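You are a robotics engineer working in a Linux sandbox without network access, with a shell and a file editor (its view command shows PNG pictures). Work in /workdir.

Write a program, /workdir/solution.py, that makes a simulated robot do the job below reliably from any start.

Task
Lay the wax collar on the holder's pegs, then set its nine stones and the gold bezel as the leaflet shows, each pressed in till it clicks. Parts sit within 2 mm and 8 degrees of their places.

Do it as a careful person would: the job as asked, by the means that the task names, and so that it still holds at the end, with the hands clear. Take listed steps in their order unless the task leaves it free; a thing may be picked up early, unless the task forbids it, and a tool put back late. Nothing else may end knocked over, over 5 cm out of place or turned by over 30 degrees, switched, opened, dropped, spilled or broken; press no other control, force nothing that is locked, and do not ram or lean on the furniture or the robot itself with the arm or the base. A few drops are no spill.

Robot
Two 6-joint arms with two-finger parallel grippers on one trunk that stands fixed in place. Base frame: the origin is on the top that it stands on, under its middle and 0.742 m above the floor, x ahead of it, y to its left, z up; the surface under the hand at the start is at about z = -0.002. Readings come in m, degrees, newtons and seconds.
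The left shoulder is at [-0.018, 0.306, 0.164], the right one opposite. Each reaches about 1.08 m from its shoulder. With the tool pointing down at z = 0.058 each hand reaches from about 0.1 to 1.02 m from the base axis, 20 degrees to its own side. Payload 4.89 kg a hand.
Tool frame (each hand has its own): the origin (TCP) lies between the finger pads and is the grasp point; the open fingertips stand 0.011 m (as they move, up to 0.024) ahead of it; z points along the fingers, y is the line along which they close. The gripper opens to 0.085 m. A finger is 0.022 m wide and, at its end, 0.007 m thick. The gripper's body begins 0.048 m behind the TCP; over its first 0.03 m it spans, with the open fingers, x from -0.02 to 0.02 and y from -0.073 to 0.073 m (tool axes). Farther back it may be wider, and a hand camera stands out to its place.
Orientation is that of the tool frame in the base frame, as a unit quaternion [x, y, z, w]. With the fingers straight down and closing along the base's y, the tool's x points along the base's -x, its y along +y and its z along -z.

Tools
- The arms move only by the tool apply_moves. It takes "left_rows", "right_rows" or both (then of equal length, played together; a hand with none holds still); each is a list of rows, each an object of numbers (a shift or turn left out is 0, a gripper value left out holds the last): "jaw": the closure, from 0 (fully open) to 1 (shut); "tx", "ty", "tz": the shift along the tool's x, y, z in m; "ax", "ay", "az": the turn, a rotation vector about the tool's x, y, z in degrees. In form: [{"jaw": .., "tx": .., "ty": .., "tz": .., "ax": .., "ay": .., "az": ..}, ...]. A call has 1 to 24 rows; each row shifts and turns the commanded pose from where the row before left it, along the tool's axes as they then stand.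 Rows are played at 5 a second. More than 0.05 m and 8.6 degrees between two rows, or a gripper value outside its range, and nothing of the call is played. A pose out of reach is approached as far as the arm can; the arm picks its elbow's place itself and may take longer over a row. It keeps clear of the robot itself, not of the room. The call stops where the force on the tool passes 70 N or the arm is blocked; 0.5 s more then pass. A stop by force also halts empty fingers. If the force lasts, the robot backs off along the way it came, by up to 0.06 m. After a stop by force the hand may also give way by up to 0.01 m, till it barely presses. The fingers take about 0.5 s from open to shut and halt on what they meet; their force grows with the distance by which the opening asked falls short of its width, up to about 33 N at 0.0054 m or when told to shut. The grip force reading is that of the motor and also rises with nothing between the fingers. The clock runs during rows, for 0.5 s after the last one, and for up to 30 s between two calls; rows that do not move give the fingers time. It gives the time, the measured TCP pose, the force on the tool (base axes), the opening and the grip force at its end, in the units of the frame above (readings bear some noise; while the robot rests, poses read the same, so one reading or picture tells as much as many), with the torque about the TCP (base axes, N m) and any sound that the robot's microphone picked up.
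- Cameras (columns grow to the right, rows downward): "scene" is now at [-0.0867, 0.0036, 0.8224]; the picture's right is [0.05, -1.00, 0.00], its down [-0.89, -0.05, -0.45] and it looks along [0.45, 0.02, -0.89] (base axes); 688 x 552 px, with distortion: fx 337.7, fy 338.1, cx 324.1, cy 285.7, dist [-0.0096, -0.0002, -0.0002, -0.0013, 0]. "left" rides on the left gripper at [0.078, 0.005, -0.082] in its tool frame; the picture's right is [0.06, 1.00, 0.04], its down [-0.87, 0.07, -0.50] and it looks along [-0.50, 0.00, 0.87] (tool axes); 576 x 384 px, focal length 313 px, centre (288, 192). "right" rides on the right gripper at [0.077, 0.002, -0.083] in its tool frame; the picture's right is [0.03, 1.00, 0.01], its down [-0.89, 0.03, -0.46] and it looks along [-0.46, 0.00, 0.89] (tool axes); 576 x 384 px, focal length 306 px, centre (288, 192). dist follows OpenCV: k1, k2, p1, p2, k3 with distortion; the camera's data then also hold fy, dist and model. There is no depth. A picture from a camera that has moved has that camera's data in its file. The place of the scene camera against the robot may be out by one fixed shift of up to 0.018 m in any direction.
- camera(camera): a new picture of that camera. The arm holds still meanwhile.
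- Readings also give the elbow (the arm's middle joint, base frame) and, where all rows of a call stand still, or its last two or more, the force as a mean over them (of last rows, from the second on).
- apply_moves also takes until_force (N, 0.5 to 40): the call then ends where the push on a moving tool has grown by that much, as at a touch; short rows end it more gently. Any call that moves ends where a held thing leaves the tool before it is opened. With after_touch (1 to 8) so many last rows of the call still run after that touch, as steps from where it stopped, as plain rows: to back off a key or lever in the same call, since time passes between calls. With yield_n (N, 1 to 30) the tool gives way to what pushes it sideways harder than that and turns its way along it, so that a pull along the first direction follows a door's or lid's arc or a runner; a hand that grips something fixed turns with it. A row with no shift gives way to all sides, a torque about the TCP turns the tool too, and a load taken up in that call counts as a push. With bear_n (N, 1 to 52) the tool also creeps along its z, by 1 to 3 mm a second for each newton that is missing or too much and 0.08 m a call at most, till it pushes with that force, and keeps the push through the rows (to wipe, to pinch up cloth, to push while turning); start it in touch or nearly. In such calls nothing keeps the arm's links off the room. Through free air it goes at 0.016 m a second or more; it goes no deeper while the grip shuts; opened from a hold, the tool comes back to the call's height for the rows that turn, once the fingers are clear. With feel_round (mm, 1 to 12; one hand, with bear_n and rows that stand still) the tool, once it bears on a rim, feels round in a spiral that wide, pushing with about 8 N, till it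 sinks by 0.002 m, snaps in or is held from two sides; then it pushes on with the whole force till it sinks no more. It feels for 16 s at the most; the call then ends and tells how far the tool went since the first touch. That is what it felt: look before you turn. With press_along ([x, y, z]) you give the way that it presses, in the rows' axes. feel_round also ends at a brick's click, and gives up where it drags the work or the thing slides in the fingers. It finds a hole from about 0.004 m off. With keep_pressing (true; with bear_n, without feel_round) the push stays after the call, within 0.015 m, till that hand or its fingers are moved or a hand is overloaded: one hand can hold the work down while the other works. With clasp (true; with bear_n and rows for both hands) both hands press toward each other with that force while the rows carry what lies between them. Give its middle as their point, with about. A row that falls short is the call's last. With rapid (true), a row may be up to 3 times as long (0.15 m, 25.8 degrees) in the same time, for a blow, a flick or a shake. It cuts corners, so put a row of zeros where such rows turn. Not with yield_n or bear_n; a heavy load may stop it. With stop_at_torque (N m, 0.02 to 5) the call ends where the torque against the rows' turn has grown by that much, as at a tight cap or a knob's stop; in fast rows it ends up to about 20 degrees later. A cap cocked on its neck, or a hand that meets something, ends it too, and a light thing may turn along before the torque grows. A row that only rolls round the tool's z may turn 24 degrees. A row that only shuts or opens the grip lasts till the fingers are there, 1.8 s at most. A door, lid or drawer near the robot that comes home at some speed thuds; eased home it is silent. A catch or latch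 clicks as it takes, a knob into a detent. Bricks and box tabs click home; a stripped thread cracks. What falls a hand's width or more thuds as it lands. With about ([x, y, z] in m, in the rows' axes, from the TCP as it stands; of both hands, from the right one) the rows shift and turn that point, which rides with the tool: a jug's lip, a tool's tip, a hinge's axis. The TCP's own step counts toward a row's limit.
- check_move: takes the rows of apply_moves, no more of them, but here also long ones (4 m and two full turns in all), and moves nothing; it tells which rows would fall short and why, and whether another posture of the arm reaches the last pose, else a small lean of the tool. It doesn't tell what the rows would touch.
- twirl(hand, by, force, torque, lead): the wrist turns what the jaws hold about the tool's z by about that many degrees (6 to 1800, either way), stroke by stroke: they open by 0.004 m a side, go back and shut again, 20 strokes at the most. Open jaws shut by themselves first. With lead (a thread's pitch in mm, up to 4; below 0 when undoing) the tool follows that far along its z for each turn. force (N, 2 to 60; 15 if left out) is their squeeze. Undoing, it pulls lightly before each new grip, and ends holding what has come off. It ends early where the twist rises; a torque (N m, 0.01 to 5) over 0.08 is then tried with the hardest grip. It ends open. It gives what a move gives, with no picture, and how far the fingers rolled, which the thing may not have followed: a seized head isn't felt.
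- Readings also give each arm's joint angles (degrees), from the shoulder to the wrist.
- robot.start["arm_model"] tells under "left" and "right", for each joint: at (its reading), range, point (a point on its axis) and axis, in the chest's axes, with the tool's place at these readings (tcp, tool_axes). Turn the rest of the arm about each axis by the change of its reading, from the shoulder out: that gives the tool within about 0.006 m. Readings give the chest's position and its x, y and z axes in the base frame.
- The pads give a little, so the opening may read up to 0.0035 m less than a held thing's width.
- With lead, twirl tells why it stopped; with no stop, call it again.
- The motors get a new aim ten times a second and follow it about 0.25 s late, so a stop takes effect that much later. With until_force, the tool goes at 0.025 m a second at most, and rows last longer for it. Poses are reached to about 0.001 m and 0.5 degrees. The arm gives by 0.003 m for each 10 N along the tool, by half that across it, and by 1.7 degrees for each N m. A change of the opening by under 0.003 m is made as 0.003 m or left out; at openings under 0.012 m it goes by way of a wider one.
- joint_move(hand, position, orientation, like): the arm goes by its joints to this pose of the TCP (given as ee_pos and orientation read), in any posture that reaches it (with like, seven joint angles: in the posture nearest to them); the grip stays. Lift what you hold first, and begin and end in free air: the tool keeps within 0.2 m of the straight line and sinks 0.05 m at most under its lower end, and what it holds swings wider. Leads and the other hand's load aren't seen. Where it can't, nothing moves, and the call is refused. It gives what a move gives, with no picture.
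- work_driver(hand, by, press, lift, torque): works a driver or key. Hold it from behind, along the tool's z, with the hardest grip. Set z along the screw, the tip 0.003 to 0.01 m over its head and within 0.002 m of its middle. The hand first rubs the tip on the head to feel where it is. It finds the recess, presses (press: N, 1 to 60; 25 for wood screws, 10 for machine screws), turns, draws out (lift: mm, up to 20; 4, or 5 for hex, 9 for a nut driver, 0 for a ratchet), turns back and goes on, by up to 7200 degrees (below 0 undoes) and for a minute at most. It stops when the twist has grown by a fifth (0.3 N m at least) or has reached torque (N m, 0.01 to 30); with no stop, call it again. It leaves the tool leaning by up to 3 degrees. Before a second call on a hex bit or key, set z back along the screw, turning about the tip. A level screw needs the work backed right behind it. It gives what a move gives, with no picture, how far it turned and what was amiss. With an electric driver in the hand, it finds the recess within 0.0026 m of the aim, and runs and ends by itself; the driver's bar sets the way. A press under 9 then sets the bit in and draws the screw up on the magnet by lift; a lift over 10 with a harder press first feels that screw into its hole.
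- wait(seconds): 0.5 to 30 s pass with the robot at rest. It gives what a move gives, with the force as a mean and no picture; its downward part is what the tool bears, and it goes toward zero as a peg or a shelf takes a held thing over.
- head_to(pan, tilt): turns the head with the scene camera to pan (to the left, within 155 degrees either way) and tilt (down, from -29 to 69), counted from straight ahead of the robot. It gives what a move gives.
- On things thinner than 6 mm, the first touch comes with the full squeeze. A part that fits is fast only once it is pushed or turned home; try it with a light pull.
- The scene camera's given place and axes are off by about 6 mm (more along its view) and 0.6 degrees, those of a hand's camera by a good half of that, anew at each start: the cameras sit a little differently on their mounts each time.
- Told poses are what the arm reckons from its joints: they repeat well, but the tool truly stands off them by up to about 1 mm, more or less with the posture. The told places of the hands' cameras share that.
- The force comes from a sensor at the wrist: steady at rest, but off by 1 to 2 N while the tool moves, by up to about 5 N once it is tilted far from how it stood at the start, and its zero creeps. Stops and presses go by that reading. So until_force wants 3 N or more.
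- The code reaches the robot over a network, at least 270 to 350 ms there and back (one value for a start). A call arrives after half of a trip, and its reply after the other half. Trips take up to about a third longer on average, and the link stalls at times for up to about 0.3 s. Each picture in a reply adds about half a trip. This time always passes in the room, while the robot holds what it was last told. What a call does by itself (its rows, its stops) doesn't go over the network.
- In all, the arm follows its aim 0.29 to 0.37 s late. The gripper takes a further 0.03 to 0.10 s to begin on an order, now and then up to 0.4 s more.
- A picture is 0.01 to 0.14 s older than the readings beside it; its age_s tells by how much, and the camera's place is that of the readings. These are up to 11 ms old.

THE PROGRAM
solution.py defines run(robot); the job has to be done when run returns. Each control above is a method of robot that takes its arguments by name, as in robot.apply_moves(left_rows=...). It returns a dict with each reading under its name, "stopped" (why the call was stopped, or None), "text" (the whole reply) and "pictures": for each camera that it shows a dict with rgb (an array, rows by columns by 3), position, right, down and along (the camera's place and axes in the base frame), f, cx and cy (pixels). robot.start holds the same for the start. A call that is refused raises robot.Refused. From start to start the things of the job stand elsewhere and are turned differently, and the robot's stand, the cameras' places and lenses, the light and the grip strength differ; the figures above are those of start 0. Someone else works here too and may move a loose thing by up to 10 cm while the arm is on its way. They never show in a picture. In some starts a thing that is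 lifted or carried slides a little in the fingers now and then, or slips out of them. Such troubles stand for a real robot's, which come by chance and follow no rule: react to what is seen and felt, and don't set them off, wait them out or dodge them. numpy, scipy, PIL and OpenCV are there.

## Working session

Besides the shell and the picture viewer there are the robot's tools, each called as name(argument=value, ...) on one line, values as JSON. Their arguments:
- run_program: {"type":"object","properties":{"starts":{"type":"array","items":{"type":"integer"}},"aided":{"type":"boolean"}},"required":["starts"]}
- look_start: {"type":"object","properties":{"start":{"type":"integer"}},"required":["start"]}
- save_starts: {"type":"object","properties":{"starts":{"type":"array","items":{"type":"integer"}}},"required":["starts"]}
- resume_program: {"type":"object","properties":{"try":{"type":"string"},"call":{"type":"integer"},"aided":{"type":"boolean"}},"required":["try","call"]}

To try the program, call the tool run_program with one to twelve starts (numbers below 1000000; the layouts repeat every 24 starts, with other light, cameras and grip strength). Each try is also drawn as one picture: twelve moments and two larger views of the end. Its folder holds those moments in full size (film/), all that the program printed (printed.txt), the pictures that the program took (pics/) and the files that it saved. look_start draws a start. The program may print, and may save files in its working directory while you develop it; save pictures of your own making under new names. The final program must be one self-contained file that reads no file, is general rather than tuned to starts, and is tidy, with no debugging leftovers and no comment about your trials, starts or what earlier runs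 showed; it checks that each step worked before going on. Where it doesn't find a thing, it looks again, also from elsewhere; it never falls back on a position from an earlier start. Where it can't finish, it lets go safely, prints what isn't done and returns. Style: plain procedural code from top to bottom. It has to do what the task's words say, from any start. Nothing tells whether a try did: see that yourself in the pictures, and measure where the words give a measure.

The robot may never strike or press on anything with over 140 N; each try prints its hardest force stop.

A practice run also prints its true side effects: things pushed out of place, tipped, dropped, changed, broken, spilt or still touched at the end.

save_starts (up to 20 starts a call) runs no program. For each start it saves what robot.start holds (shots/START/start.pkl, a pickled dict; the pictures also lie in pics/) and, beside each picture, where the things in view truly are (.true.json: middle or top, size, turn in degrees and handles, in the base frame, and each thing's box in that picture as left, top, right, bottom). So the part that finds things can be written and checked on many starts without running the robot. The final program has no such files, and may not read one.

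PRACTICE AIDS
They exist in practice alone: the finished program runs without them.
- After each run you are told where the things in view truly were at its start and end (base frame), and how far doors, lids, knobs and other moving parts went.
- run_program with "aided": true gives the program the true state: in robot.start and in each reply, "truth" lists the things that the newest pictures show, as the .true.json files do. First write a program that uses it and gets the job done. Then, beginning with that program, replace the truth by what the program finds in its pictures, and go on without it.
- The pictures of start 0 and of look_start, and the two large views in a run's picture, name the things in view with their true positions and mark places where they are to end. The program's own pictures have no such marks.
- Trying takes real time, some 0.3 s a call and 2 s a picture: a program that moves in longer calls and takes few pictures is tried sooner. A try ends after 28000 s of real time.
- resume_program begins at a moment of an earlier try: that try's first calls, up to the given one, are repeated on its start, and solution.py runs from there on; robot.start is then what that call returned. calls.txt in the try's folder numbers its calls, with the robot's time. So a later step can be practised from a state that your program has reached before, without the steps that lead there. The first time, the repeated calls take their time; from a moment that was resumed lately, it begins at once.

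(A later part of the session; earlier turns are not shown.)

```bash
cd /workdir/src && cat 3_move.py 4_see.py
```

```text
# ---------------------------------------------------------------- moving

def reading(hand, name):
    return BODY['reading'][f'{hand}_{name}']


def tool_now(hand):
    return pose(np.array(reading(hand, 'ee_pos')) * 1000, Rotation.from_quat(reading(hand, 'orientation')).as_matrix())


def opening_now(hand):
    return reading(hand, 'opening') * 1000


def play(hand, rows, **options):
    """Plays rows; tells whether they ran to their end."""
    for first in range(0, len(rows), 24):
        BODY['reading'] = BODY['robot'].apply_moves(**{f'{hand}_rows': rows[first:first + 24]}, **options)
        BODY['sounds'] += [sound for sound in ('snap', 'pop') if sound in str(BODY['reading'].get('heard'))]
        if BODY['reading']['stopped']:
            return False
    return True


def open_to(hand, opening):
    play(hand, [dict(jaw=float(np.clip(1 - opening / FULL_OPENING, 0, 1))), {}, {}])


def rows_along(path):
    steps = [step_between(*pair) / (1000, 1000, 1000, 1, 1, 1) for pair in zip(path, path[1:])]
    return [dict(zip(('tx', 'ty', 'tz', 'ax', 'ay', 'az'), step.tolist())) for step in steps]


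def follow(hand, path, **options):
    """Moves the tool through these poses; tells whether it got to the last.

    Rows count from the robot's aim, which isn't told and which the arm meets only roughly.
    So the aim is reckoned along, and drawn toward the measured pose after each move.
    """
    ended = play(hand, rows_along([BODY['aim'][hand]] + path) + [{}, {}], **options)
    tool = tool_now(hand)
    miss = step_between(tool, path[-1])
    arrived = ended and length(miss[:3]) < 8 and length(miss[3:]) < 2
    limit = np.array([0.3, 0.3, 0.3, 0.22, 0.22, 0.22])
    BODY['aim'][hand] = tool @ step_pose(np.where(np.abs(miss) < 3 * limit, np.clip(0.7 * miss, -limit, limit), 0))
    return arrived


def glide(hand, goal, stride=25.0, **options):
    return follow(hand, straight(BODY['aim'][hand], goal, stride), **options)


def swung(hand, first, second, stride):
    """The poses on the way from one posture to another, without the first."""
    change = np.abs(second - first)
    way = length([np.radians(change[0]) * (max(first[1], second[1]) + 50), change[1], change[2]]) + 4.3 * change[4]
    twist = abs((second - first) @ (1, 0, 0, 0, 0, -1)) + change[0] / 2 + change[3] + change[4]
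    count = int(max(way, 5.3 * twist) / stride) + 1
    return [tool_of(hand, posture) for posture in np.linspace(first, second, count + 1)[1:]]


def gaps_at(hand, tool, fingers, others):
    """The arm's clearance from the robot and from the room."""
    body = body_gap(hand, tool, fingers, others)
    return np.array([body, room_gap(hand, tool, fingers) if body > -np.inf else body])


def routes(hand, goal, stride):
    """Yields clear ways to a pose, the lowest first: straight up, round the arm's base, and straight down."""
    start = BODY['aim'][hand]
    fingers = np.vstack(finger_boxes(opening_now(hand)) + BODY['load'])
    others = rest_of_body(hand, tool_now(OTHER[hand]))

    def clear(path):
        least = np.min([gaps_at(hand, path[k], fingers, others) for k in (0, -1)] + [(8, 20)], axis=0) - 2
        return least[0] > -40 and all((gaps_at(hand, tool, fingers, others) > least).all() for tool in path)

    for height in (CARRY_HEIGHT, 180, 350):
        ends = [raised(end, max(0, ROOM['table'] + height - end[2, 3])) for end in (start, goal)]
        rise, sink = straight(start, ends[0], stride), straight(ends[1], goal, stride)
        if not (clear([start] + rise) and clear([ends[1]] + sink)):
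            continue
        first, last = (posture_of(hand, end) for end in ends)
        detours = [[np.r_[stop[0], reach, stop[2:]] for stop in between]
                   for between in ([(first + last) / 2], [first, last]) for reach in (420, 330, 520, 250)]
        for detour in [[]] + detours:
            stops = [first] + detour + [last]
            across = [tool for pair in zip(stops, stops[1:]) for tool in swung(hand, *pair, stride)]
            if clear([ends[0]] + across):
                yield rise + across, sink


def in_reach(hand, path):
    """Asks the robot whether it can follow this path."""
    path = [BODY['aim'][hand]] + path
    picked = np.unique(np.linspace(0, len(path) - 1, 25).round().astype(int))
    try:
        reply = BODY['robot'].check_move(**{f'{hand}_rows': rows_along([path[k] for k in picked])})
    except BODY['robot'].Refused:
        return False
    return 'fall short' not in reply['text']


def travel(hand, goal, then=(), stride=40.0):
    """Takes the tool to a pose from which it can go on to those in then; tells whether it got there."""
    for across, sink in islice(routes(hand, goal, stride), 4):
        if in_reach(hand, across + sink + list(then)):
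            if len(sink) == 1:
                return follow(hand, across + sink)
            return follow(hand, across) and glide(hand, goal)
    return False


def park(hand):
    goal = tool_of(hand, PARKED)
    for _ in range(3):
        if length(step_between(tool_now(hand), goal)) < 20 or travel(hand, goal):
            return True
    return False


def fits(hand, tool, opening=0.0, load=(), room=10.0):
    """Whether the arm has room in this pose while the other is parked."""
    fingers = np.vstack(finger_boxes(opening) + list(load))
    others = rest_of_body(hand, tool_of(OTHER[hand], PARKED))
    return bool((gaps_at(hand, tool, fingers, others) > (0, room)).all())


# ---------------------------------------------------------------- pictures

def view_of(hand, picture, tool, opening, other_tool):
    """A picture with its camera, and a mask of where the robot isn't in it."""
    axes = np.array([picture[name] for name in ('right', 'down', 'along')]).T
    rgb = np.asarray(picture['rgb'], np.float32)
    view = dict(hand=hand, rgb=rgb, tool=tool, f=picture['f'], centre=np.array([picture['cx'], picture['cy']]) - 0.5,
                told=pose(np.array(picture['position']) * 1000, Rotation.from_matrix(axes).as_matrix()),
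                smooth=cv2.GaussianBlur(rgb, (0, 0), 1.0), free=np.ones(rgb.shape[:2], np.float32))
    for box in finger_boxes(opening, 1.5):
        cover(view['free'], view, apply(tool, box))
    upper, _ = arm_balls(hand, tool) or (POLE, None)
    for *place, radius in np.vstack([POLE, upper, *(arm_balls(OTHER[hand], other_tool) or ())]):
        cover(view['free'], view, place + 1.15 * radius * BALL)
    return view


BALL = unit(np.array([[x, y, z] for x in (-1, 0, 1) for y in (-1, 0, 1) for z in (-1, 0, 1)], float))


def camera_of(view):
    return view['told'] @ BODY['mount'][view['hand']]


def pixels(view, seen):
    """Where points that are given in the camera's frame lie in the picture."""
    return np.clip(seen[..., :2] / np.maximum(seen[..., 2:], 1e-3) * view['f'] + view['centre'], -9999, 9999)


def project(view, points):
    return pixels(view, apply(inverse(camera_of(view)), points))


def sample(image, places):
    """The image at these pixel places; zero outside it."""
    grid = np.asarray(places, np.float32).reshape(len(places), -1, 2)
    return cv2.remap(image, grid, None, cv2.INTER_LINEAR).reshape(places.shape[:-1] + image.shape[2:])


def cover(mask, view, points):
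    """Blanks in a mask what the hull of these points hides."""
    seen = apply(inverse(camera_of(view)), points)
    if seen[:, 2].min() > 5:
        cv2.fillConvexPoly(mask, cv2.convexHull(np.rint(pixels(view, seen)).astype(np.int32)), 0)


def hue_of(rgb):
    """The logs of red and of blue over green; grey is zero."""
    logs = np.log(rgb + 6)
    return logs[..., ::2] - logs[..., 1:2]


TABLE_RGB = np.array([85, 103, 113], np.float32)
TABLE_HUE = hue_of(TABLE_RGB)


def white_balance(views):
    """The gains that turn the commonest colour into the table's."""
    colours = np.vstack([view['smooth'][::4, ::4][view['free'][::4, ::4] > 0] for view in views])
    hues = hue_of(colours)
    counts, edges, _ = np.histogram2d(*hues.T, 100, [[-1, 1], [-1, 1]])
    peak = np.unravel_index(cv2.GaussianBlur(counts, (0, 0), 1.5).argmax(), counts.shape)
    return TABLE_RGB / np.median(colours[length(hues - edges[list(peak)] - 0.01) < 0.06], axis=0)


def colours_at(view, points):
    """At these points the hue, the log of the brightness against the table's, and whether they are seen."""
    places = project(view, points)
    rgb = sample(view['smooth'], places) * BODY['gains'][view['hand']]
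    light = np.log((rgb.mean(axis=-1) + 6) / (TABLE_RGB.mean() + 6))
    return hue_of(rgb), light, sample(view['free'], places) > 0.99


def behind_leaflet(view, points):
    """Which of these points the leaflet hides."""
    eye = camera_of(view)[:3, 3]
    corners = np.array([[x, y, z] for x, z in ((-0.005, 0), (0.23, 0.66), (0.47, 0)) for y in (-0.51, 0.51)])
    corners = apply(ROOM['leaflet'], corners * ROOM['leaflet width'])
    level = points[..., 2].mean()
    shadow = eye + (corners - eye) * (eye[2] - level) / np.maximum(eye[2] - corners[:, 2:], 10)
    outline = cv2.convexHull(shadow[:, :2].astype(np.float32))[:, 0]
    inward = (np.roll(outline, -1, axis=0) - outline) @ [[0, 1], [-1, 0]]
    return (points[..., :2] @ inward.T > (outline * inward).sum(axis=1)).all(axis=-1)


def likeness(hue, wanted, strictness=1.5):
    """From 0 for grey and other colours to 1 for the wanted colour."""
    along = hue @ wanted
    across = hue @ (-wanted[1], wanted[0])
    return np.clip((along - strictness * np.abs(across)) / np.dot(wanted, wanted), 0, 1)


def looks_bare(hue, light):
    """The table's blue, or the dark grey of the flat plates on it."""
    return (length(hue - TABLE_HUE) < 0.12) | ((length(hue - TABLE_HUE / 4) < 0.2) & (light < -0.25))


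def looks_white(hue, light):
    return (length(hue - (0.03, -0.05)) < 0.17) & (light > 0.0)


# ---------------------------------------------------------------- the map of the table

MAP_CELL = 2.0
MAP = np.dstack(np.meshgrid(np.arange(-90, 810, MAP_CELL), np.arange(-720, 720, MAP_CELL), [0.0], indexing='ij'))


def map_value(values, points):
    cells = np.rint((points[..., :2] - MAP[0, 0, :2]) / MAP_CELL).astype(int)
    cells = np.clip(cells, 0, np.array(values.shape) - 1)
    return values[cells[..., 0], cells[..., 1]]


def level(height):
    """The map's points at this height over the table."""
    return MAP + (ROOM['table'] + height) * UP


def mosaic(views, points, measure, leaflet_hides=True):
    """The mean of measure(hue, light) at these points, over the views that show them."""
    total = count = 0
    for view in views:
        hue, light, seen = colours_at(view, points)
        if leaflet_hides:
            seen &= ~behind_leaflet(view, points)
        total, count = total + measure(hue, light) * seen, count + seen
    return (total / np.maximum(count, 1)).astype(np.float32)


def best_match(values, outside, radius, yaws, height):
    """Finds a shape on the map, given the distance of points from it. Gives its contrast and its pose."""
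    steps = np.arange(-radius // MAP_CELL, 1 - (-radius // MAP_CELL)) * MAP_CELL
    patch = np.dstack(np.meshgrid(steps, steps, [0.0], indexing='ij'))
    best = (-np.inf, None)
    for yaw in yaws:
        distance = outside(patch @ turn(z=yaw))
        inner, rim = distance < 0, (distance > 0) & (distance < 12)
        scores = cv2.filter2D(values, -1, inner / inner.sum() - rim / rim.sum(), borderType=cv2.BORDER_CONSTANT)
        cell = np.unravel_index(scores.argmax(), scores.shape)
        if scores[cell] > best[0]:
            best = (scores[cell], pose(MAP[cell] + (ROOM['table'] + height) * UP, turn(z=yaw)))
    return best


def find_leaflet(views):
    """Finds the leaflet by the long white edge of its near foot."""
    def outside(points):
        return np.where((np.abs(points[..., 1]) < 170) & (points[..., 0] < 9), -points[..., 0], np.inf)

    def papery(hue, light):
        return 0.5 * looks_white(hue, light) + 0.5 * ~looks_bare(hue, light)

    contrast, foot = best_match(mosaic(views, level(0), papery, False), outside, 180, np.arange(-40.0, 41.0), 0)
    if contrast < 0.55:
        return False
    along = np.arange(-400, 401)
    face = np.array([[(z / 2.75, y, z) for y in along] for z in range(6, 60, 3)])
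    filled = mosaic(views, apply(foot, face), looks_bare, False).mean(axis=0) < 0.45
    runs, _ = ndimage.label(ndimage.binary_closing(filled, np.ones(15)) | (np.abs(along) < 100))
    ends = along[runs == runs[400]][[0, -1]]
    ROOM['leaflet'], ROOM['leaflet width'] = foot @ pose((0, ends.mean(), 0)), np.ptp(ends) + 4.0
    return True


def spot_holder(views):
    """The holder's rough pose: the wooden board, turned so that its reddish bed lies right."""
    def outside(points):
        return box_distance([np.abs(points[..., k]) - BOARD_HALF[k] * ROOM['scale'] for k in (0, 1)])

    top = BOARD_HEIGHT + BED_HEIGHT
    wood = mosaic(views, level(BOARD_HEIGHT), lambda hue, _: likeness(hue, (0.25, -0.35), 0.5))
    contrast, middle = best_match(wood, outside, 150, np.arange(0, 180, 3.0), top)
    red = mosaic(views, level(top), lambda hue, _: hue[..., 0])
    bed = ARC_RADIUS * ROOM['scale'] * radial(np.linspace(-80, 80, 40))
    ways = [middle @ pose(axes=turn(z=yaw)) @ pose((0, -BOARD_MIDDLE[1] * ROOM['scale'], 0)) for yaw in (0, 180)]
    return max(ways, key=lambda way: map_value(red, apply(way, bed)).mean()) if contrast > 0.5 else None


def collar_half_width(angles):
    share = (np.asarray(angles) / COLLAR_ANGLE) ** 2
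    return 18.3 - 11.7 * share + 2.0 * share ** 2


def spot_collar(views, height=16):
    """The collar's rough pose, from its green crescent."""
    def outside(points):
        x, y = points[..., 0] / ROOM['scale'], points[..., 1] / ROOM['scale'] - 55
        angle = np.abs(np.degrees(np.arctan2(x, -y)))
        across = np.abs(np.hypot(x, y) - ARC_RADIUS) - collar_half_width(np.minimum(angle, 85))
        return np.maximum(across, 1.5 * (angle - 85))

    green = mosaic(views, level(height), lambda hue, _: likeness(hue, (-0.45, -0.22), 0.8))
    contrast, middle = best_match(green, outside, 120, np.arange(0, 360, 3.0), height)
    return middle @ pose((0, 55 * ROOM['scale'], 0)) if contrast > 0.3 else None


def disc(diameter):
    return cv2.getStructuringElement(cv2.MORPH_ELLIPSE, (int(diameter) | 1,) * 2)


def table_corner():
    """The pose of the table's far left corner."""
    patches, _ = ndimage.label(ROOM['open'] > 10)
    top = MAP[patches == 1 + np.bincount(patches.ravel())[1:].argmax()]
    axes = min((turn(z=yaw) for yaw in np.arange(-15, 15, 0.5)),
               key=lambda axes: (top @ axes[:, 0]).max() - top.mean(axis=0) @ axes[:, 0] + np.ptp(top @ axes[:, 1]) / 2)
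    return pose(axes=axes) @ pose((top @ axes).max(axis=0) + (10, 10, 0))


def map_clutter(views, collar):
    """Maps the distance from whatever else is bulky: from what hides a wide patch of table in most views."""
    bulky = mosaic(views, level(0), lambda hue, light: ~looks_bare(hue, light)) > 0.6
    bulky &= holder_distance(level(0)) > 25
    known = [(apply(collar, (0, -55, 0)), 130), ((0, 0), 100), (HUB, 140), (HUB * (1, -1, 1), 140)]
    for middle, radius in known:
        bulky &= length(MAP[..., :2] - middle[:2]) > radius
    bulky = cv2.morphologyEx(bulky.astype(np.uint8), cv2.MORPH_CLOSE, disc(40 / MAP_CELL))
    bulky = cv2.morphologyEx(bulky, cv2.MORPH_OPEN, disc(56 / MAP_CELL)) > 0
    bulky[-1] = True
    blue = mosaic(views, level(0), lambda hue, _: length(hue - TABLE_HUE) < 0.12)
    ROOM['open'] = ndimage.distance_transform_edt(ndimage.median_filter(blue, 3) > 0.6) * MAP_CELL
    ROOM['corner'] = table_corner()
    ROOM['clutter'] = (ndimage.distance_transform_edt(~bulky) - ndimage.distance_transform_edt(bulky)) * MAP_CELL


def woodiness(views, points):
    """From 0 to 1, how well the colour at these points agrees with that of the holder's board."""
    def measure(hand):
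        return lambda hue, _: np.clip(1.8 - length((hue - BODY['wood'][hand]) / (0.05, 0.1)), 0, 1)

    return np.max([mosaic([view for view in views if view['hand'] == hand], points, measure(hand))
                   for hand in {view['hand'] for view in views}], axis=0)


def around(values, radius):
    """For each cell the values on a circle round it, sorted."""
    shifts = np.rint(radius * radial(np.arange(0, 360, 30))[:, :2]).astype(int)
    return np.sort([np.roll(values, shift, (0, 1)) for shift in shifts], axis=0)


def spot_parts(views, name, points):
    """The places on a grid of points where something of this part's colour and size lies, the likeliest first."""
    def colour(hue, light):
        if part['hue'] is None:
            return light + 1 - 2.5 * np.clip(length(hue) - 0.08, 0, 0.4)
        return likeness(hue, part['hue'], 1.0 if part['dome'] else 0.5)

    part = PARTS[name]
    cell = length(points[0, 1] - points[0, 0]) / ROOM['scale']
    small, large = np.array(part['half']) / cell
    wooden = woodiness(views, points)
    values = mosaic(views, points, colour) * (1 - wooden)
    outside = around(cv2.GaussianBlur(values, (0, 0), 1.5 / cell), 1.15 * large + 6 / cell)[-4]
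    scores = cv2.GaussianBlur(values, (0, 0), 0.45 * small) - outside
    if not part['dome']:
        ring = around(cv2.dilate(values, disc(5 / cell)), (small + large) / 2 - 1.4 / cell)[1:7].mean(axis=0)
        ring = cv2.GaussianBlur(ring - np.maximum(outside, cv2.blur(values, (3, 3))), (0, 0), 1.5 / cell)
        scores = np.maximum(ring, scores / 2)
    bare = np.maximum(mosaic(views, points, looks_bare), holder_distance(points) < 7)
    scores *= around(0.4 + 0.6 * bare, 1.15 * large + 6 / cell)[3:9].mean(axis=0)
    x, y, _ = np.moveaxis(apply(inverse(ROOM['holder']['right']), points) / ROOM['scale'], -1, 0)
    on_tab = np.maximum(np.abs(np.abs(x) - TAB_MIDDLE[0]), np.abs(y - TAB_MIDDLE[1])) < TAB_HALF
    peaks = (scores == cv2.dilate(scores, disc(3 * large))) & (scores > 0.12) & ~(on_tab & (part['hue'] is None))
    peaks &= map_value(ROOM['clutter'], points) > -6
    return sorted(zip(scores[peaks].tolist(), points[peaks]), key=lambda found: -found[0])
```

```bash
cd /workdir/src && cat 5_fit.py 6_look.py
```

```text
# ---------------------------------------------------------------- fitting outlines to pictures
#
# An outline function gives, for an eye in the thing's own frame, pieces of the thing's outline:
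# points, their tangents, points that show the thing's colour, and how much mere shading counts.

def polygon_edges(corners, spacing, ends=0.04):
    """Points along an anticlockwise line through corners, with their tangents and outward normals."""
    points, tangents = [], []
    for start, end in zip(corners, corners[1:]):
        count = max(1, round(length(end - start) / spacing))
        shares = ends + (1 - 2 * ends) * (np.arange(count) + 0.5) / count
        points.append(start + shares[:, None] * (end - start))
        tangents.append(np.tile(unit(end - start), (count, 1)))
    return np.vstack(points), np.vstack(tangents), np.cross(np.vstack(tangents), UP)


def bed_edges():
    arc = radial(np.linspace(-BED_ANGLE, BED_ANGLE, 60))
    return polygon_edges(np.vstack([BED_OUTER * arc, BED_INNER * arc[::-1], BED_OUTER * arc[:1]]), 5)


def board_edges():
    corners = BOARD_MIDDLE + BOARD_HALF * np.array([(-1, -1), (1, -1), (1, 1), (-1, 1), (-1, -1)])
    return polygon_edges(np.c_[corners, np.full(5, -BED_HEIGHT)], 7)


def collar_edges():
    angles = np.linspace(-COLLAR_ANGLE + 1, COLLAR_ANGLE - 1, 75)
    width = collar_half_width(angles)[:, None]
    lines = [(ARC_RADIUS + width) * radial(angles), ((ARC_RADIUS - width) * radial(angles))[::-1]]
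    lines += [peg + EYELET_RADIUS * radial(np.linspace(62, 298, 17) - 10 * np.sign(peg[0])) for peg in PEGS]
    return [np.vstack(column) for column in zip(*(polygon_edges(line, 5) for line in lines))]


BED_EDGES, BOARD_EDGES, COLLAR_EDGES = bed_edges(), board_edges(), collar_edges()


def rounded_outline(edges, eye, thickness, rounding):
    """Where the line of sight grazes a plate with rounded edges."""
    points, _, normals = edges
    slant, steep = unit(np.c_[((eye - points) * normals).sum(axis=1), eye[2] - points[:, 2]]).T[..., None]
    drop = np.where(slant > 0, thickness - rounding, rounding) + rounding * slant
    return points + rounding * (steep - 1) * normals - drop * UP


def holder_outline(eye):
    points, tangents, normals = BED_EDGES
    slant = ((eye - points) * normals).sum(axis=1) / eye[2]
    sharp = (slant < 0) | (slant > 0.2)
    bed = (points[sharp], tangents[sharp], points, 1.0)
    points, tangents, normals = BOARD_EDGES
    return [bed, (rounded_outline(BOARD_EDGES, eye, BOARD_HEIGHT, BOARD_ROUNDING), tangents, points - 6 * normals, 0.15)]


def collar_outline(eye):
    points, tangents, normals = COLLAR_EDGES
    return [(rounded_outline(COLLAR_EDGES, eye, COLLAR_THICKNESS, COLLAR_ROUNDING), tangents, points - 2 * normals, 0.15)]


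def part_corners(name):
    """Points whose hull is the part."""
    part = PARTS[name]
    ring = radial(np.arange(0, 360, 9))
    if part['repeat'] == 90:
        ring = np.array([(x * a, y * b, 0) for x in (1, -1) for y in (1, -1) for a, b in ((1, 0.8), (0.8, 1))])
    ring = ring * (*part['half'], 0)
    return np.vstack([ring] + [ring * np.cos(rise) + (part['wall'] + part['dome'] * np.sin(rise)) * UP
                               for rise in (0, 0.4, 0.8, 1.2)])


def part_outline(name):
    """The outline function of a part."""
    def outline(eye):
        along = unit(corners.mean(axis=0) - eye)
        right = np.linalg.svd(along[None])[2][1]
        flat = (corners - eye) @ np.c_[right, np.cross(right, along)] / ((corners - eye) @ along)[:, None]
        hull = cv2.convexHull(flat.astype(np.float32), returnPoints=False)[:, 0]
        hull = np.r_[hull, hull[0]]
        way = np.r_[0, np.cumsum(length(np.diff(flat[hull], axis=0)))]
        points, ahead = (np.stack([np.interp((np.arange(48) + start) / 48 * way[-1], way, axis)
                                   for axis in corners[hull].T], axis=1) for start in (0.5, 0.55))
        return [(points, unit(ahead - points), inner, 0.4)]

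    corners = part_corners(name)
    inner = corners * (0.6, 0.6, 1) if PARTS[name]['dome'] else corners[40:80] * (0.91, 0.91, 0.9)
    return outline


def find_edges(view, places, normals, own, shading, reach):
    """Along each outward normal, where the thing's own colour gives way to another, and how sharply."""
    offsets = np.arange(-reach - 2, reach + 2.1, 0.5)
    lines = places[:, None] + offsets[:, None] * normals[:, None]
    aside = (normals @ [[0, 1], [-1, 0]])[:, None]
    profiles = np.mean([sample(view['rgb'], lines + k * aside) for k in (-1.5, -0.5, 0.5, 1.5)], axis=0)
    unshaded = profiles @ (np.eye(3) - (1 - shading) * np.outer(own, own))
    slopes = 2 * length(ndimage.gaussian_filter1d(unshaded, 1.5, axis=1, order=1, mode='nearest'))
    foreign = length(unit(profiles + 3) - own)
    best = (slopes[:, 4:-4] * np.clip(foreign[:, 8:] - foreign[:, :-8] + 0.06, 0.02, 0.4)).argmax(axis=1) + 4
    for _ in range(2):
        best = np.clip(best + np.argmax([slopes[np.arange(len(best)), best + k] for k in (-1, 0, 1)], axis=0) - 1, 4, len(offsets) - 5)
    before, peak, after = (slopes[np.arange(len(best)), best + k] for k in (-1, 0, 1))
    shift = np.clip(0.25 * (before - after) / np.minimum(before - 2 * peak + after, -1e-9), -0.5, 0.5)
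    return offsets[best] + shift, np.where(peak >= np.maximum(before, after), peak, 0)


def match_outline(view, outline, to_camera, reach):
    """For the outline's points in view: the points, their edges in the picture, the normals, and which are sharp."""
    matches = []
    for points, tangents, inner, shading in outline(np.linalg.inv(to_camera)[:3, 3]):
        places, ahead, inner = (pixels(view, apply(to_camera, p)) for p in (points, points + 0.1 * tangents, inner))
        normals = unit(ahead - places) @ [[0, 1], [-1, 0]]
        colours = unit(np.vstack([sample(view['rgb'], inner)[sample(view['free'], inner) > 0.99], np.ones(3)]))
        own = unit(np.median(colours[np.ptp(colours, axis=1) >= np.median(np.ptp(colours, axis=1))], axis=0))
        offsets, strengths = find_edges(view, places, normals, own, shading, reach)
        seen = np.minimum(*(sample(view['free'], places + k * normals) for k in (-2, 2))) > 0.99
        matches.append([column[seen] for column in
                        (points, places + offsets[:, None] * normals, normals, strengths > 1.0)])
    return [np.concatenate(column) for column in zip(*matches)]


def fit_outline(views, outline, guess, freedom, reaches=(6, 4, 3, 2, 2), pivot=np.zeros(3)):
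    """Moves a thing from its guessed pose till its outline lies on the edges in the views.

    freedom holds the spread allowed to its shift (3) and its turn about pivot (3), and may go on with
    that of the scale (1) and of the camera's place on its mount (6). Each picture may also be off by
    a part of a pixel. The result's 'match' is the share of the outline that lies on an edge.
    """
    def moved(x):
        return guess @ pose(pivot) @ step_pose(x) @ pose(-pivot)

    def to_camera(k, x):
        size = np.diag([ROOM['scale'] + x[6]] * 3 + [1])
        return inverse(camera_of(views[k]) @ step_pose(x[7:])) @ moved(x) @ size

    def misses(x):
        return np.concatenate([((pixels(views[k], apply(to_camera(k, x), points)) + x[13 + 2 * k:15 + 2 * k] - edges)
                                * normals).sum(axis=1) for k, (points, edges, normals, _) in enumerate(matches)])

    spread = np.r_[freedom, np.zeros(13 - len(freedom)), np.full(2 * len(views), 0.4)]
    basis = np.diag(spread)[spread > 0]
    amounts = np.zeros(len(basis))
    for reach in reaches:
        x = amounts @ basis
        matches = [match_outline(view, outline, to_camera(k, x), reach) for k, view in enumerate(views)]
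        sharp = np.concatenate([match[3] for match in matches])
        before = left = misses(x)
        slopes = np.stack([(misses(x + 0.001 * row) - before) / 0.001 for row in basis], axis=1)
        for softness in (reach, reach / 2, reach / 4, reach / 5):
            weighted = slopes.T * 3 * sharp / (1 + (left / softness) ** 2)
            change = np.linalg.solve(weighted @ slopes + np.eye(len(basis)), -weighted @ before - amounts)
            left = before + slopes @ change
        amounts = amounts + change
    x = amounts @ basis
    return dict(pose=moved(x), scale=ROOM['scale'] + x[6], mount=step_pose(x[7:]),
                match=(sharp * np.exp(-left ** 2)).sum() / max(len(left), 12 * len(views)))


# ---------------------------------------------------------------- looking for things

def take_view(hand):
    picture = BODY['robot'].camera(camera=hand)['pictures'][hand]
    view = view_of(hand, picture, tool_now(hand), opening_now(hand), tool_now(OTHER[hand]))
    BODY['camera'][hand] = inverse(view['tool']) @ camera_of(view)
    return view


def use_hand(hand):
    if not park(OTHER[hand]):
        raise RuntimeError(f'the {OTHER[hand]} arm cannot be taken out of the way')
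    BODY['working'] = hand


def look_at(hand, point, distance, yaw, pitch):
    """A view of a point, taken as nearly as there is room for from this distance and way; None if there is none."""
    use_hand(hand)
    if opening_now(hand) > 3:
        open_to(hand, 0)
    changes = [(more, turned, leaned) for more in (0, 35, 80, 150) for turned in range(-180, 180, 20)
               for leaned in (0, -15, 15, -30, 30)]
    tries = 0
    for more, turned, leaned in sorted(changes, key=lambda change: np.abs(change) @ (1, 1, 4)):
        sight = apply(BODY['camera'][hand], np.linspace(0, distance + more, 8)[:, None] * (0, -0.2, 1))
        axes = pointing_down(yaw + turned, pitch + leaned)
        goal = pose(point - axes @ sight[-1], axes)
        if goal[2, 3] > ROOM['table'] + 60 and fits(hand, goal, 0, [sight[:-2]]):
            if travel(hand, goal):
                return take_view(hand)
            tries += 1
            if tries > 12:
                break
    return None


def sweep(count):
    """Views of the whole table by both hands. They are taken from other places each time."""
    views = []
    for hand in (BODY['working'], OTHER[BODY['working']]):
        use_hand(hand)
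        open_to(hand, 0 if count % 2 else FULL_OPENING)
        for x, y, z, pitch in ((340, 150, 260, 3), (420, 350, 340, 8), (340, 330, 250, 35), (290, 130, 250, 38)):
            axes = pointing_down(SIDE[hand] * (0, 35, -35)[count % 3], pitch)
            goals = [pose((x, -SIDE[hand] * (y - inward), z), axes) for inward in (0, 40, 80, 130)]
            if any(fits(hand, goal, opening_now(hand)) and travel(hand, goal) for goal in goals):
                views.append(take_view(hand))
    return views


def survey():
    """Finds the leaflet, the holder and the collar roughly, and maps the rest. Gives the views and the collar."""
    views = []
    for count in range(3):
        views += sweep(count)
        for hand in SIDE:
            BODY['gains'][hand] = white_balance([view for view in views if view['hand'] == hand])
        if find_leaflet(views):
            holder, collar = spot_holder(views), spot_collar(views)
            if holder is not None and collar is not None:
                ROOM['holder'] = {hand: holder for hand in SIDE}
                map_clutter(views, collar)
                return views, collar
    raise RuntimeError('the leaflet, the holder or the collar is nowhere to be seen')


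def measure_holder(hand):
    """Measures the holder as this hand knows it, and with it its size and how the hand's camera truly sits."""
    views = []
    for offset in (0, 30, -30):
        holder = ROOM['holder'][hand]
        for along, distance, yaw, pitch in ((-70, 175, -80, 35), (70, 170, -80, -5), (0, 200, -60, 42),
                                            (0, 270, 0, -12), (-70, 170, 80, -5), (70, 175, 80, 35)):
            view = look_at(hand, apply(holder, (along, -55, 0)), distance, yaw_of(holder) + 90 + yaw + offset, pitch)
            views += [view] if view else []
        if len(views) < 5:
            continue
        fit = fit_outline(views, holder_outline, holder, (8, 8, 8, 0, 0, 4, 0.04, 2, 2, 6, 0.4, 0.4, 0.4),
                          (16, 14, 12, 10, 8, 6, 4, 3, 2, 2, 2))
        if fit['match'] > 0.75:
            BODY['mount'][hand] = BODY['mount'][hand] @ fit['mount']
            ROOM['holder'][hand], ROOM['scale'] = fit['pose'], fit['scale']
            ROOM['table'] = fit['pose'][2, 3] - (BED_HEIGHT + BOARD_HEIGHT) * fit['scale']
            board = apply(fit['pose'], patch_round((0, -30, -BED_HEIGHT), 25))
            colours = [colours_at(view, board) for view in views]
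            BODY['wood'][hand] = np.median(np.vstack([hue[seen] for hue, _, seen in colours]), axis=0)
            return views
    raise RuntimeError('the holder could not be measured')


def locate_collar(hand, rough):
    """The collar's pose from two close views of where it was; None if they don't show it well."""
    middle = apply(rough, (0, -55, 0))
    yaw = wrapped(yaw_of(rough) - yaw_of(tool_now(hand)), 180) + yaw_of(tool_now(hand))
    views = list(filter(None, (look_at(hand, middle, 200, yaw + turned, -3) for turned in (-70, 70))))
    if not views:
        return None
    guesses = [rough, spot_collar(views, rough[2, 3] - ROOM['table'])]
    results = [fit_outline(views, collar_outline, guess, (8, 8, 8, 6, 6, 5), (12, 10, 8, 6, 4, 3, 2, 2),
                           np.array([0, -65, 0])) for guess in guesses if guess is not None]
    best = max(results, key=lambda fit: fit['match'])
    return best['pose'] if best['match'] > 0.6 else None


def resting_level(points):
    """These points, set to about the height of a stone's middle that lies there."""
    points = points * (1, 1, 0) + ROOM['table'] * UP
    tops = np.array([BOARD_HEIGHT, BOARD_HEIGHT + BED_HEIGHT + COLLAR_THICKNESS]) * ROOM['scale']
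    ground = np.max([top * (holder_distance(points + (top - 1) * UP) < 0) for top in tops], axis=0)
    return points + (np.maximum(ground, 2.5) + 5)[..., None] * UP


def note_sightings(views, names, points):
    """Adds to the places where loose parts seem to lie."""
    points = resting_level(points)
    for name in names:
        for score, place in spot_parts(views, name, points)[:6]:
            if all(length((place - known)[:2]) > 9 for known in ROOM['ruled out'][name]):
                ROOM['sightings'][name] = [sighting for sighting in ROOM['sightings'][name]
                                           if length((place - sighting[1])[:2]) > 12] + [(score, place)]


def patch_round(place, radius):
    steps = np.arange(-radius, radius, 1.0)
    return np.dstack(np.meshgrid(steps, steps, [0.0], indexing='ij')) + place


def middle_of(name):
    return PARTS[name]['wall'] * 0.6 * ROOM['scale'] * UP


def turned_over(name, lying):
    return lying @ pose(PARTS[name]['wall'] * ROOM['scale'] * UP, turn(x=180))


def beads_on_top(views, name, lying):
    """Of the two poses in which the bezel has this outline, the one that agrees with where its beads are seen."""
    sides = lying, turned_over(name, lying)
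    view, side = max(((view, side) for view in views for side in (0, 1)),
                     key=lambda way: unit(apply(inverse(sides[way[1]]), camera_of(way[0])[:3, 3]))[2])
    ring = radial(np.arange(0, 360, 3)) * (*np.subtract(PARTS[name]['half'], 1.5), 0)
    ring = apply(sides[side], (ring + (PARTS[name]['wall'] + BEAD_HEIGHT) * UP) * ROOM['scale'])
    ripples = np.abs(np.fft.rfft(np.log(sample(view['rgb'], project(view, ring))[:, 0] + 6))) / len(ring)
    return sides[side if length(ripples[BEADS - 2:BEADS + 3]) > 0.017 else 1 - side]


def fit_part(views, name, place):
    """The best fit of a part that lies about here, whether upright or tipped."""
    def fit(yaw, tilt, leeway):
        guess = pose(place, turn(z=yaw) @ turn(y=tilt)) @ pose(-middle_of(name))
        return fit_outline(views, outline, guess, (3, 3, 4, leeway, leeway, 30 * bool(repeat)), (8, 6, 4, 3, 2, 2),
                           middle_of(name))

    repeat, outline = PARTS[name]['repeat'], part_outline(name)
    upright = max((fit(yaw, 0, 0) for yaw in range(0, repeat or 1, 30)), key=lambda result: result['match'])
    tipped = max((fit(yaw, tilt, 25) for tilt, turns in ((25, 90), (90, 45))
                  for yaw in range(0, 360, turns)), key=lambda result: result['match'])
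    return tipped if tipped['match'] > upright['match'] + 0.08 and 9 < tilt_of(tipped['pose']) < 150 else upright


def hand_for(place):
    """The hand that has the most room to take something there; the working one if it has enough."""
    def room(hand):
        counts = [sum(fits(hand, pose(place, pointing_down(yaw, pitch)) @ pose((0, 0, -24)), 20, room=-10)
                      for yaw in range(0, 360, 30)) for pitch in (0, -20, 20)]
        return min(counts[0], 9), sum(counts) * (counts[0] < 9), hand == BODY['working']

    return max(SIDE, key=room)


def check_sighting(name, place):
    """Looks closely at a place. Gives the hand, the part's pose and the view from above, or None."""
    hand = hand_for(place)
    above = look_at(hand, place, 170, yaw_of(tool_now(hand)), 15)
    if above is None:
        return None
    spots = [spot for _, spot in spot_parts([above], name, resting_level(patch_round(place, 70)))
             if length((spot - place)[:2]) < 30
             and all(length((spot - known)[:2]) > 9 for known in ROOM['ruled out'][name])]
    if not spots:
        wider = look_at(hand, place, 280, yaw_of(above['tool']) + 90, 15)
        note_sightings([above, wider or above], [name], patch_round(place, 190))
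        return None
    views = [above]
    for turned, pitch in ((0, -25), (90, -20), (180, -20)):
        view = look_at(hand, spots[0], 165, yaw_of(above['tool']) + turned, pitch)
        views += [view] if view else []
        fit = fit_part(views, name, spots[0])
        if not 0.4 < fit['match'] < 0.7:
            break
    if fit['match'] < 0.55:
        ROOM['ruled out'][name].append(spots[0])
        note_sightings(views[-1:], [name], patch_round(place, 140))
        return None
    return hand, fit['pose'] if PARTS[name]['dome'] else beads_on_top(views, name, fit['pose']), above


def find_part(name):
    """Checks the likeliest places for a loose part, and searches the table anew when there is none left."""
    for count, least in enumerate((0.25, 0.2, 0.15, 0.12)):
        if count:
            views = sweep(count)
            for view in views:
                note_sightings([view], [name], MAP)
            note_sightings(views, [name], MAP)
        for _ in range(6):
            ROOM['sightings'][name].sort(key=lambda sighting: sighting[0])
            if ROOM['sightings'][name] and ROOM['sightings'][name][-1][0] > least:
                found = check_sighting(name, ROOM['sightings'][name].pop()[1])
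                if found:
                    return found
    return None
```

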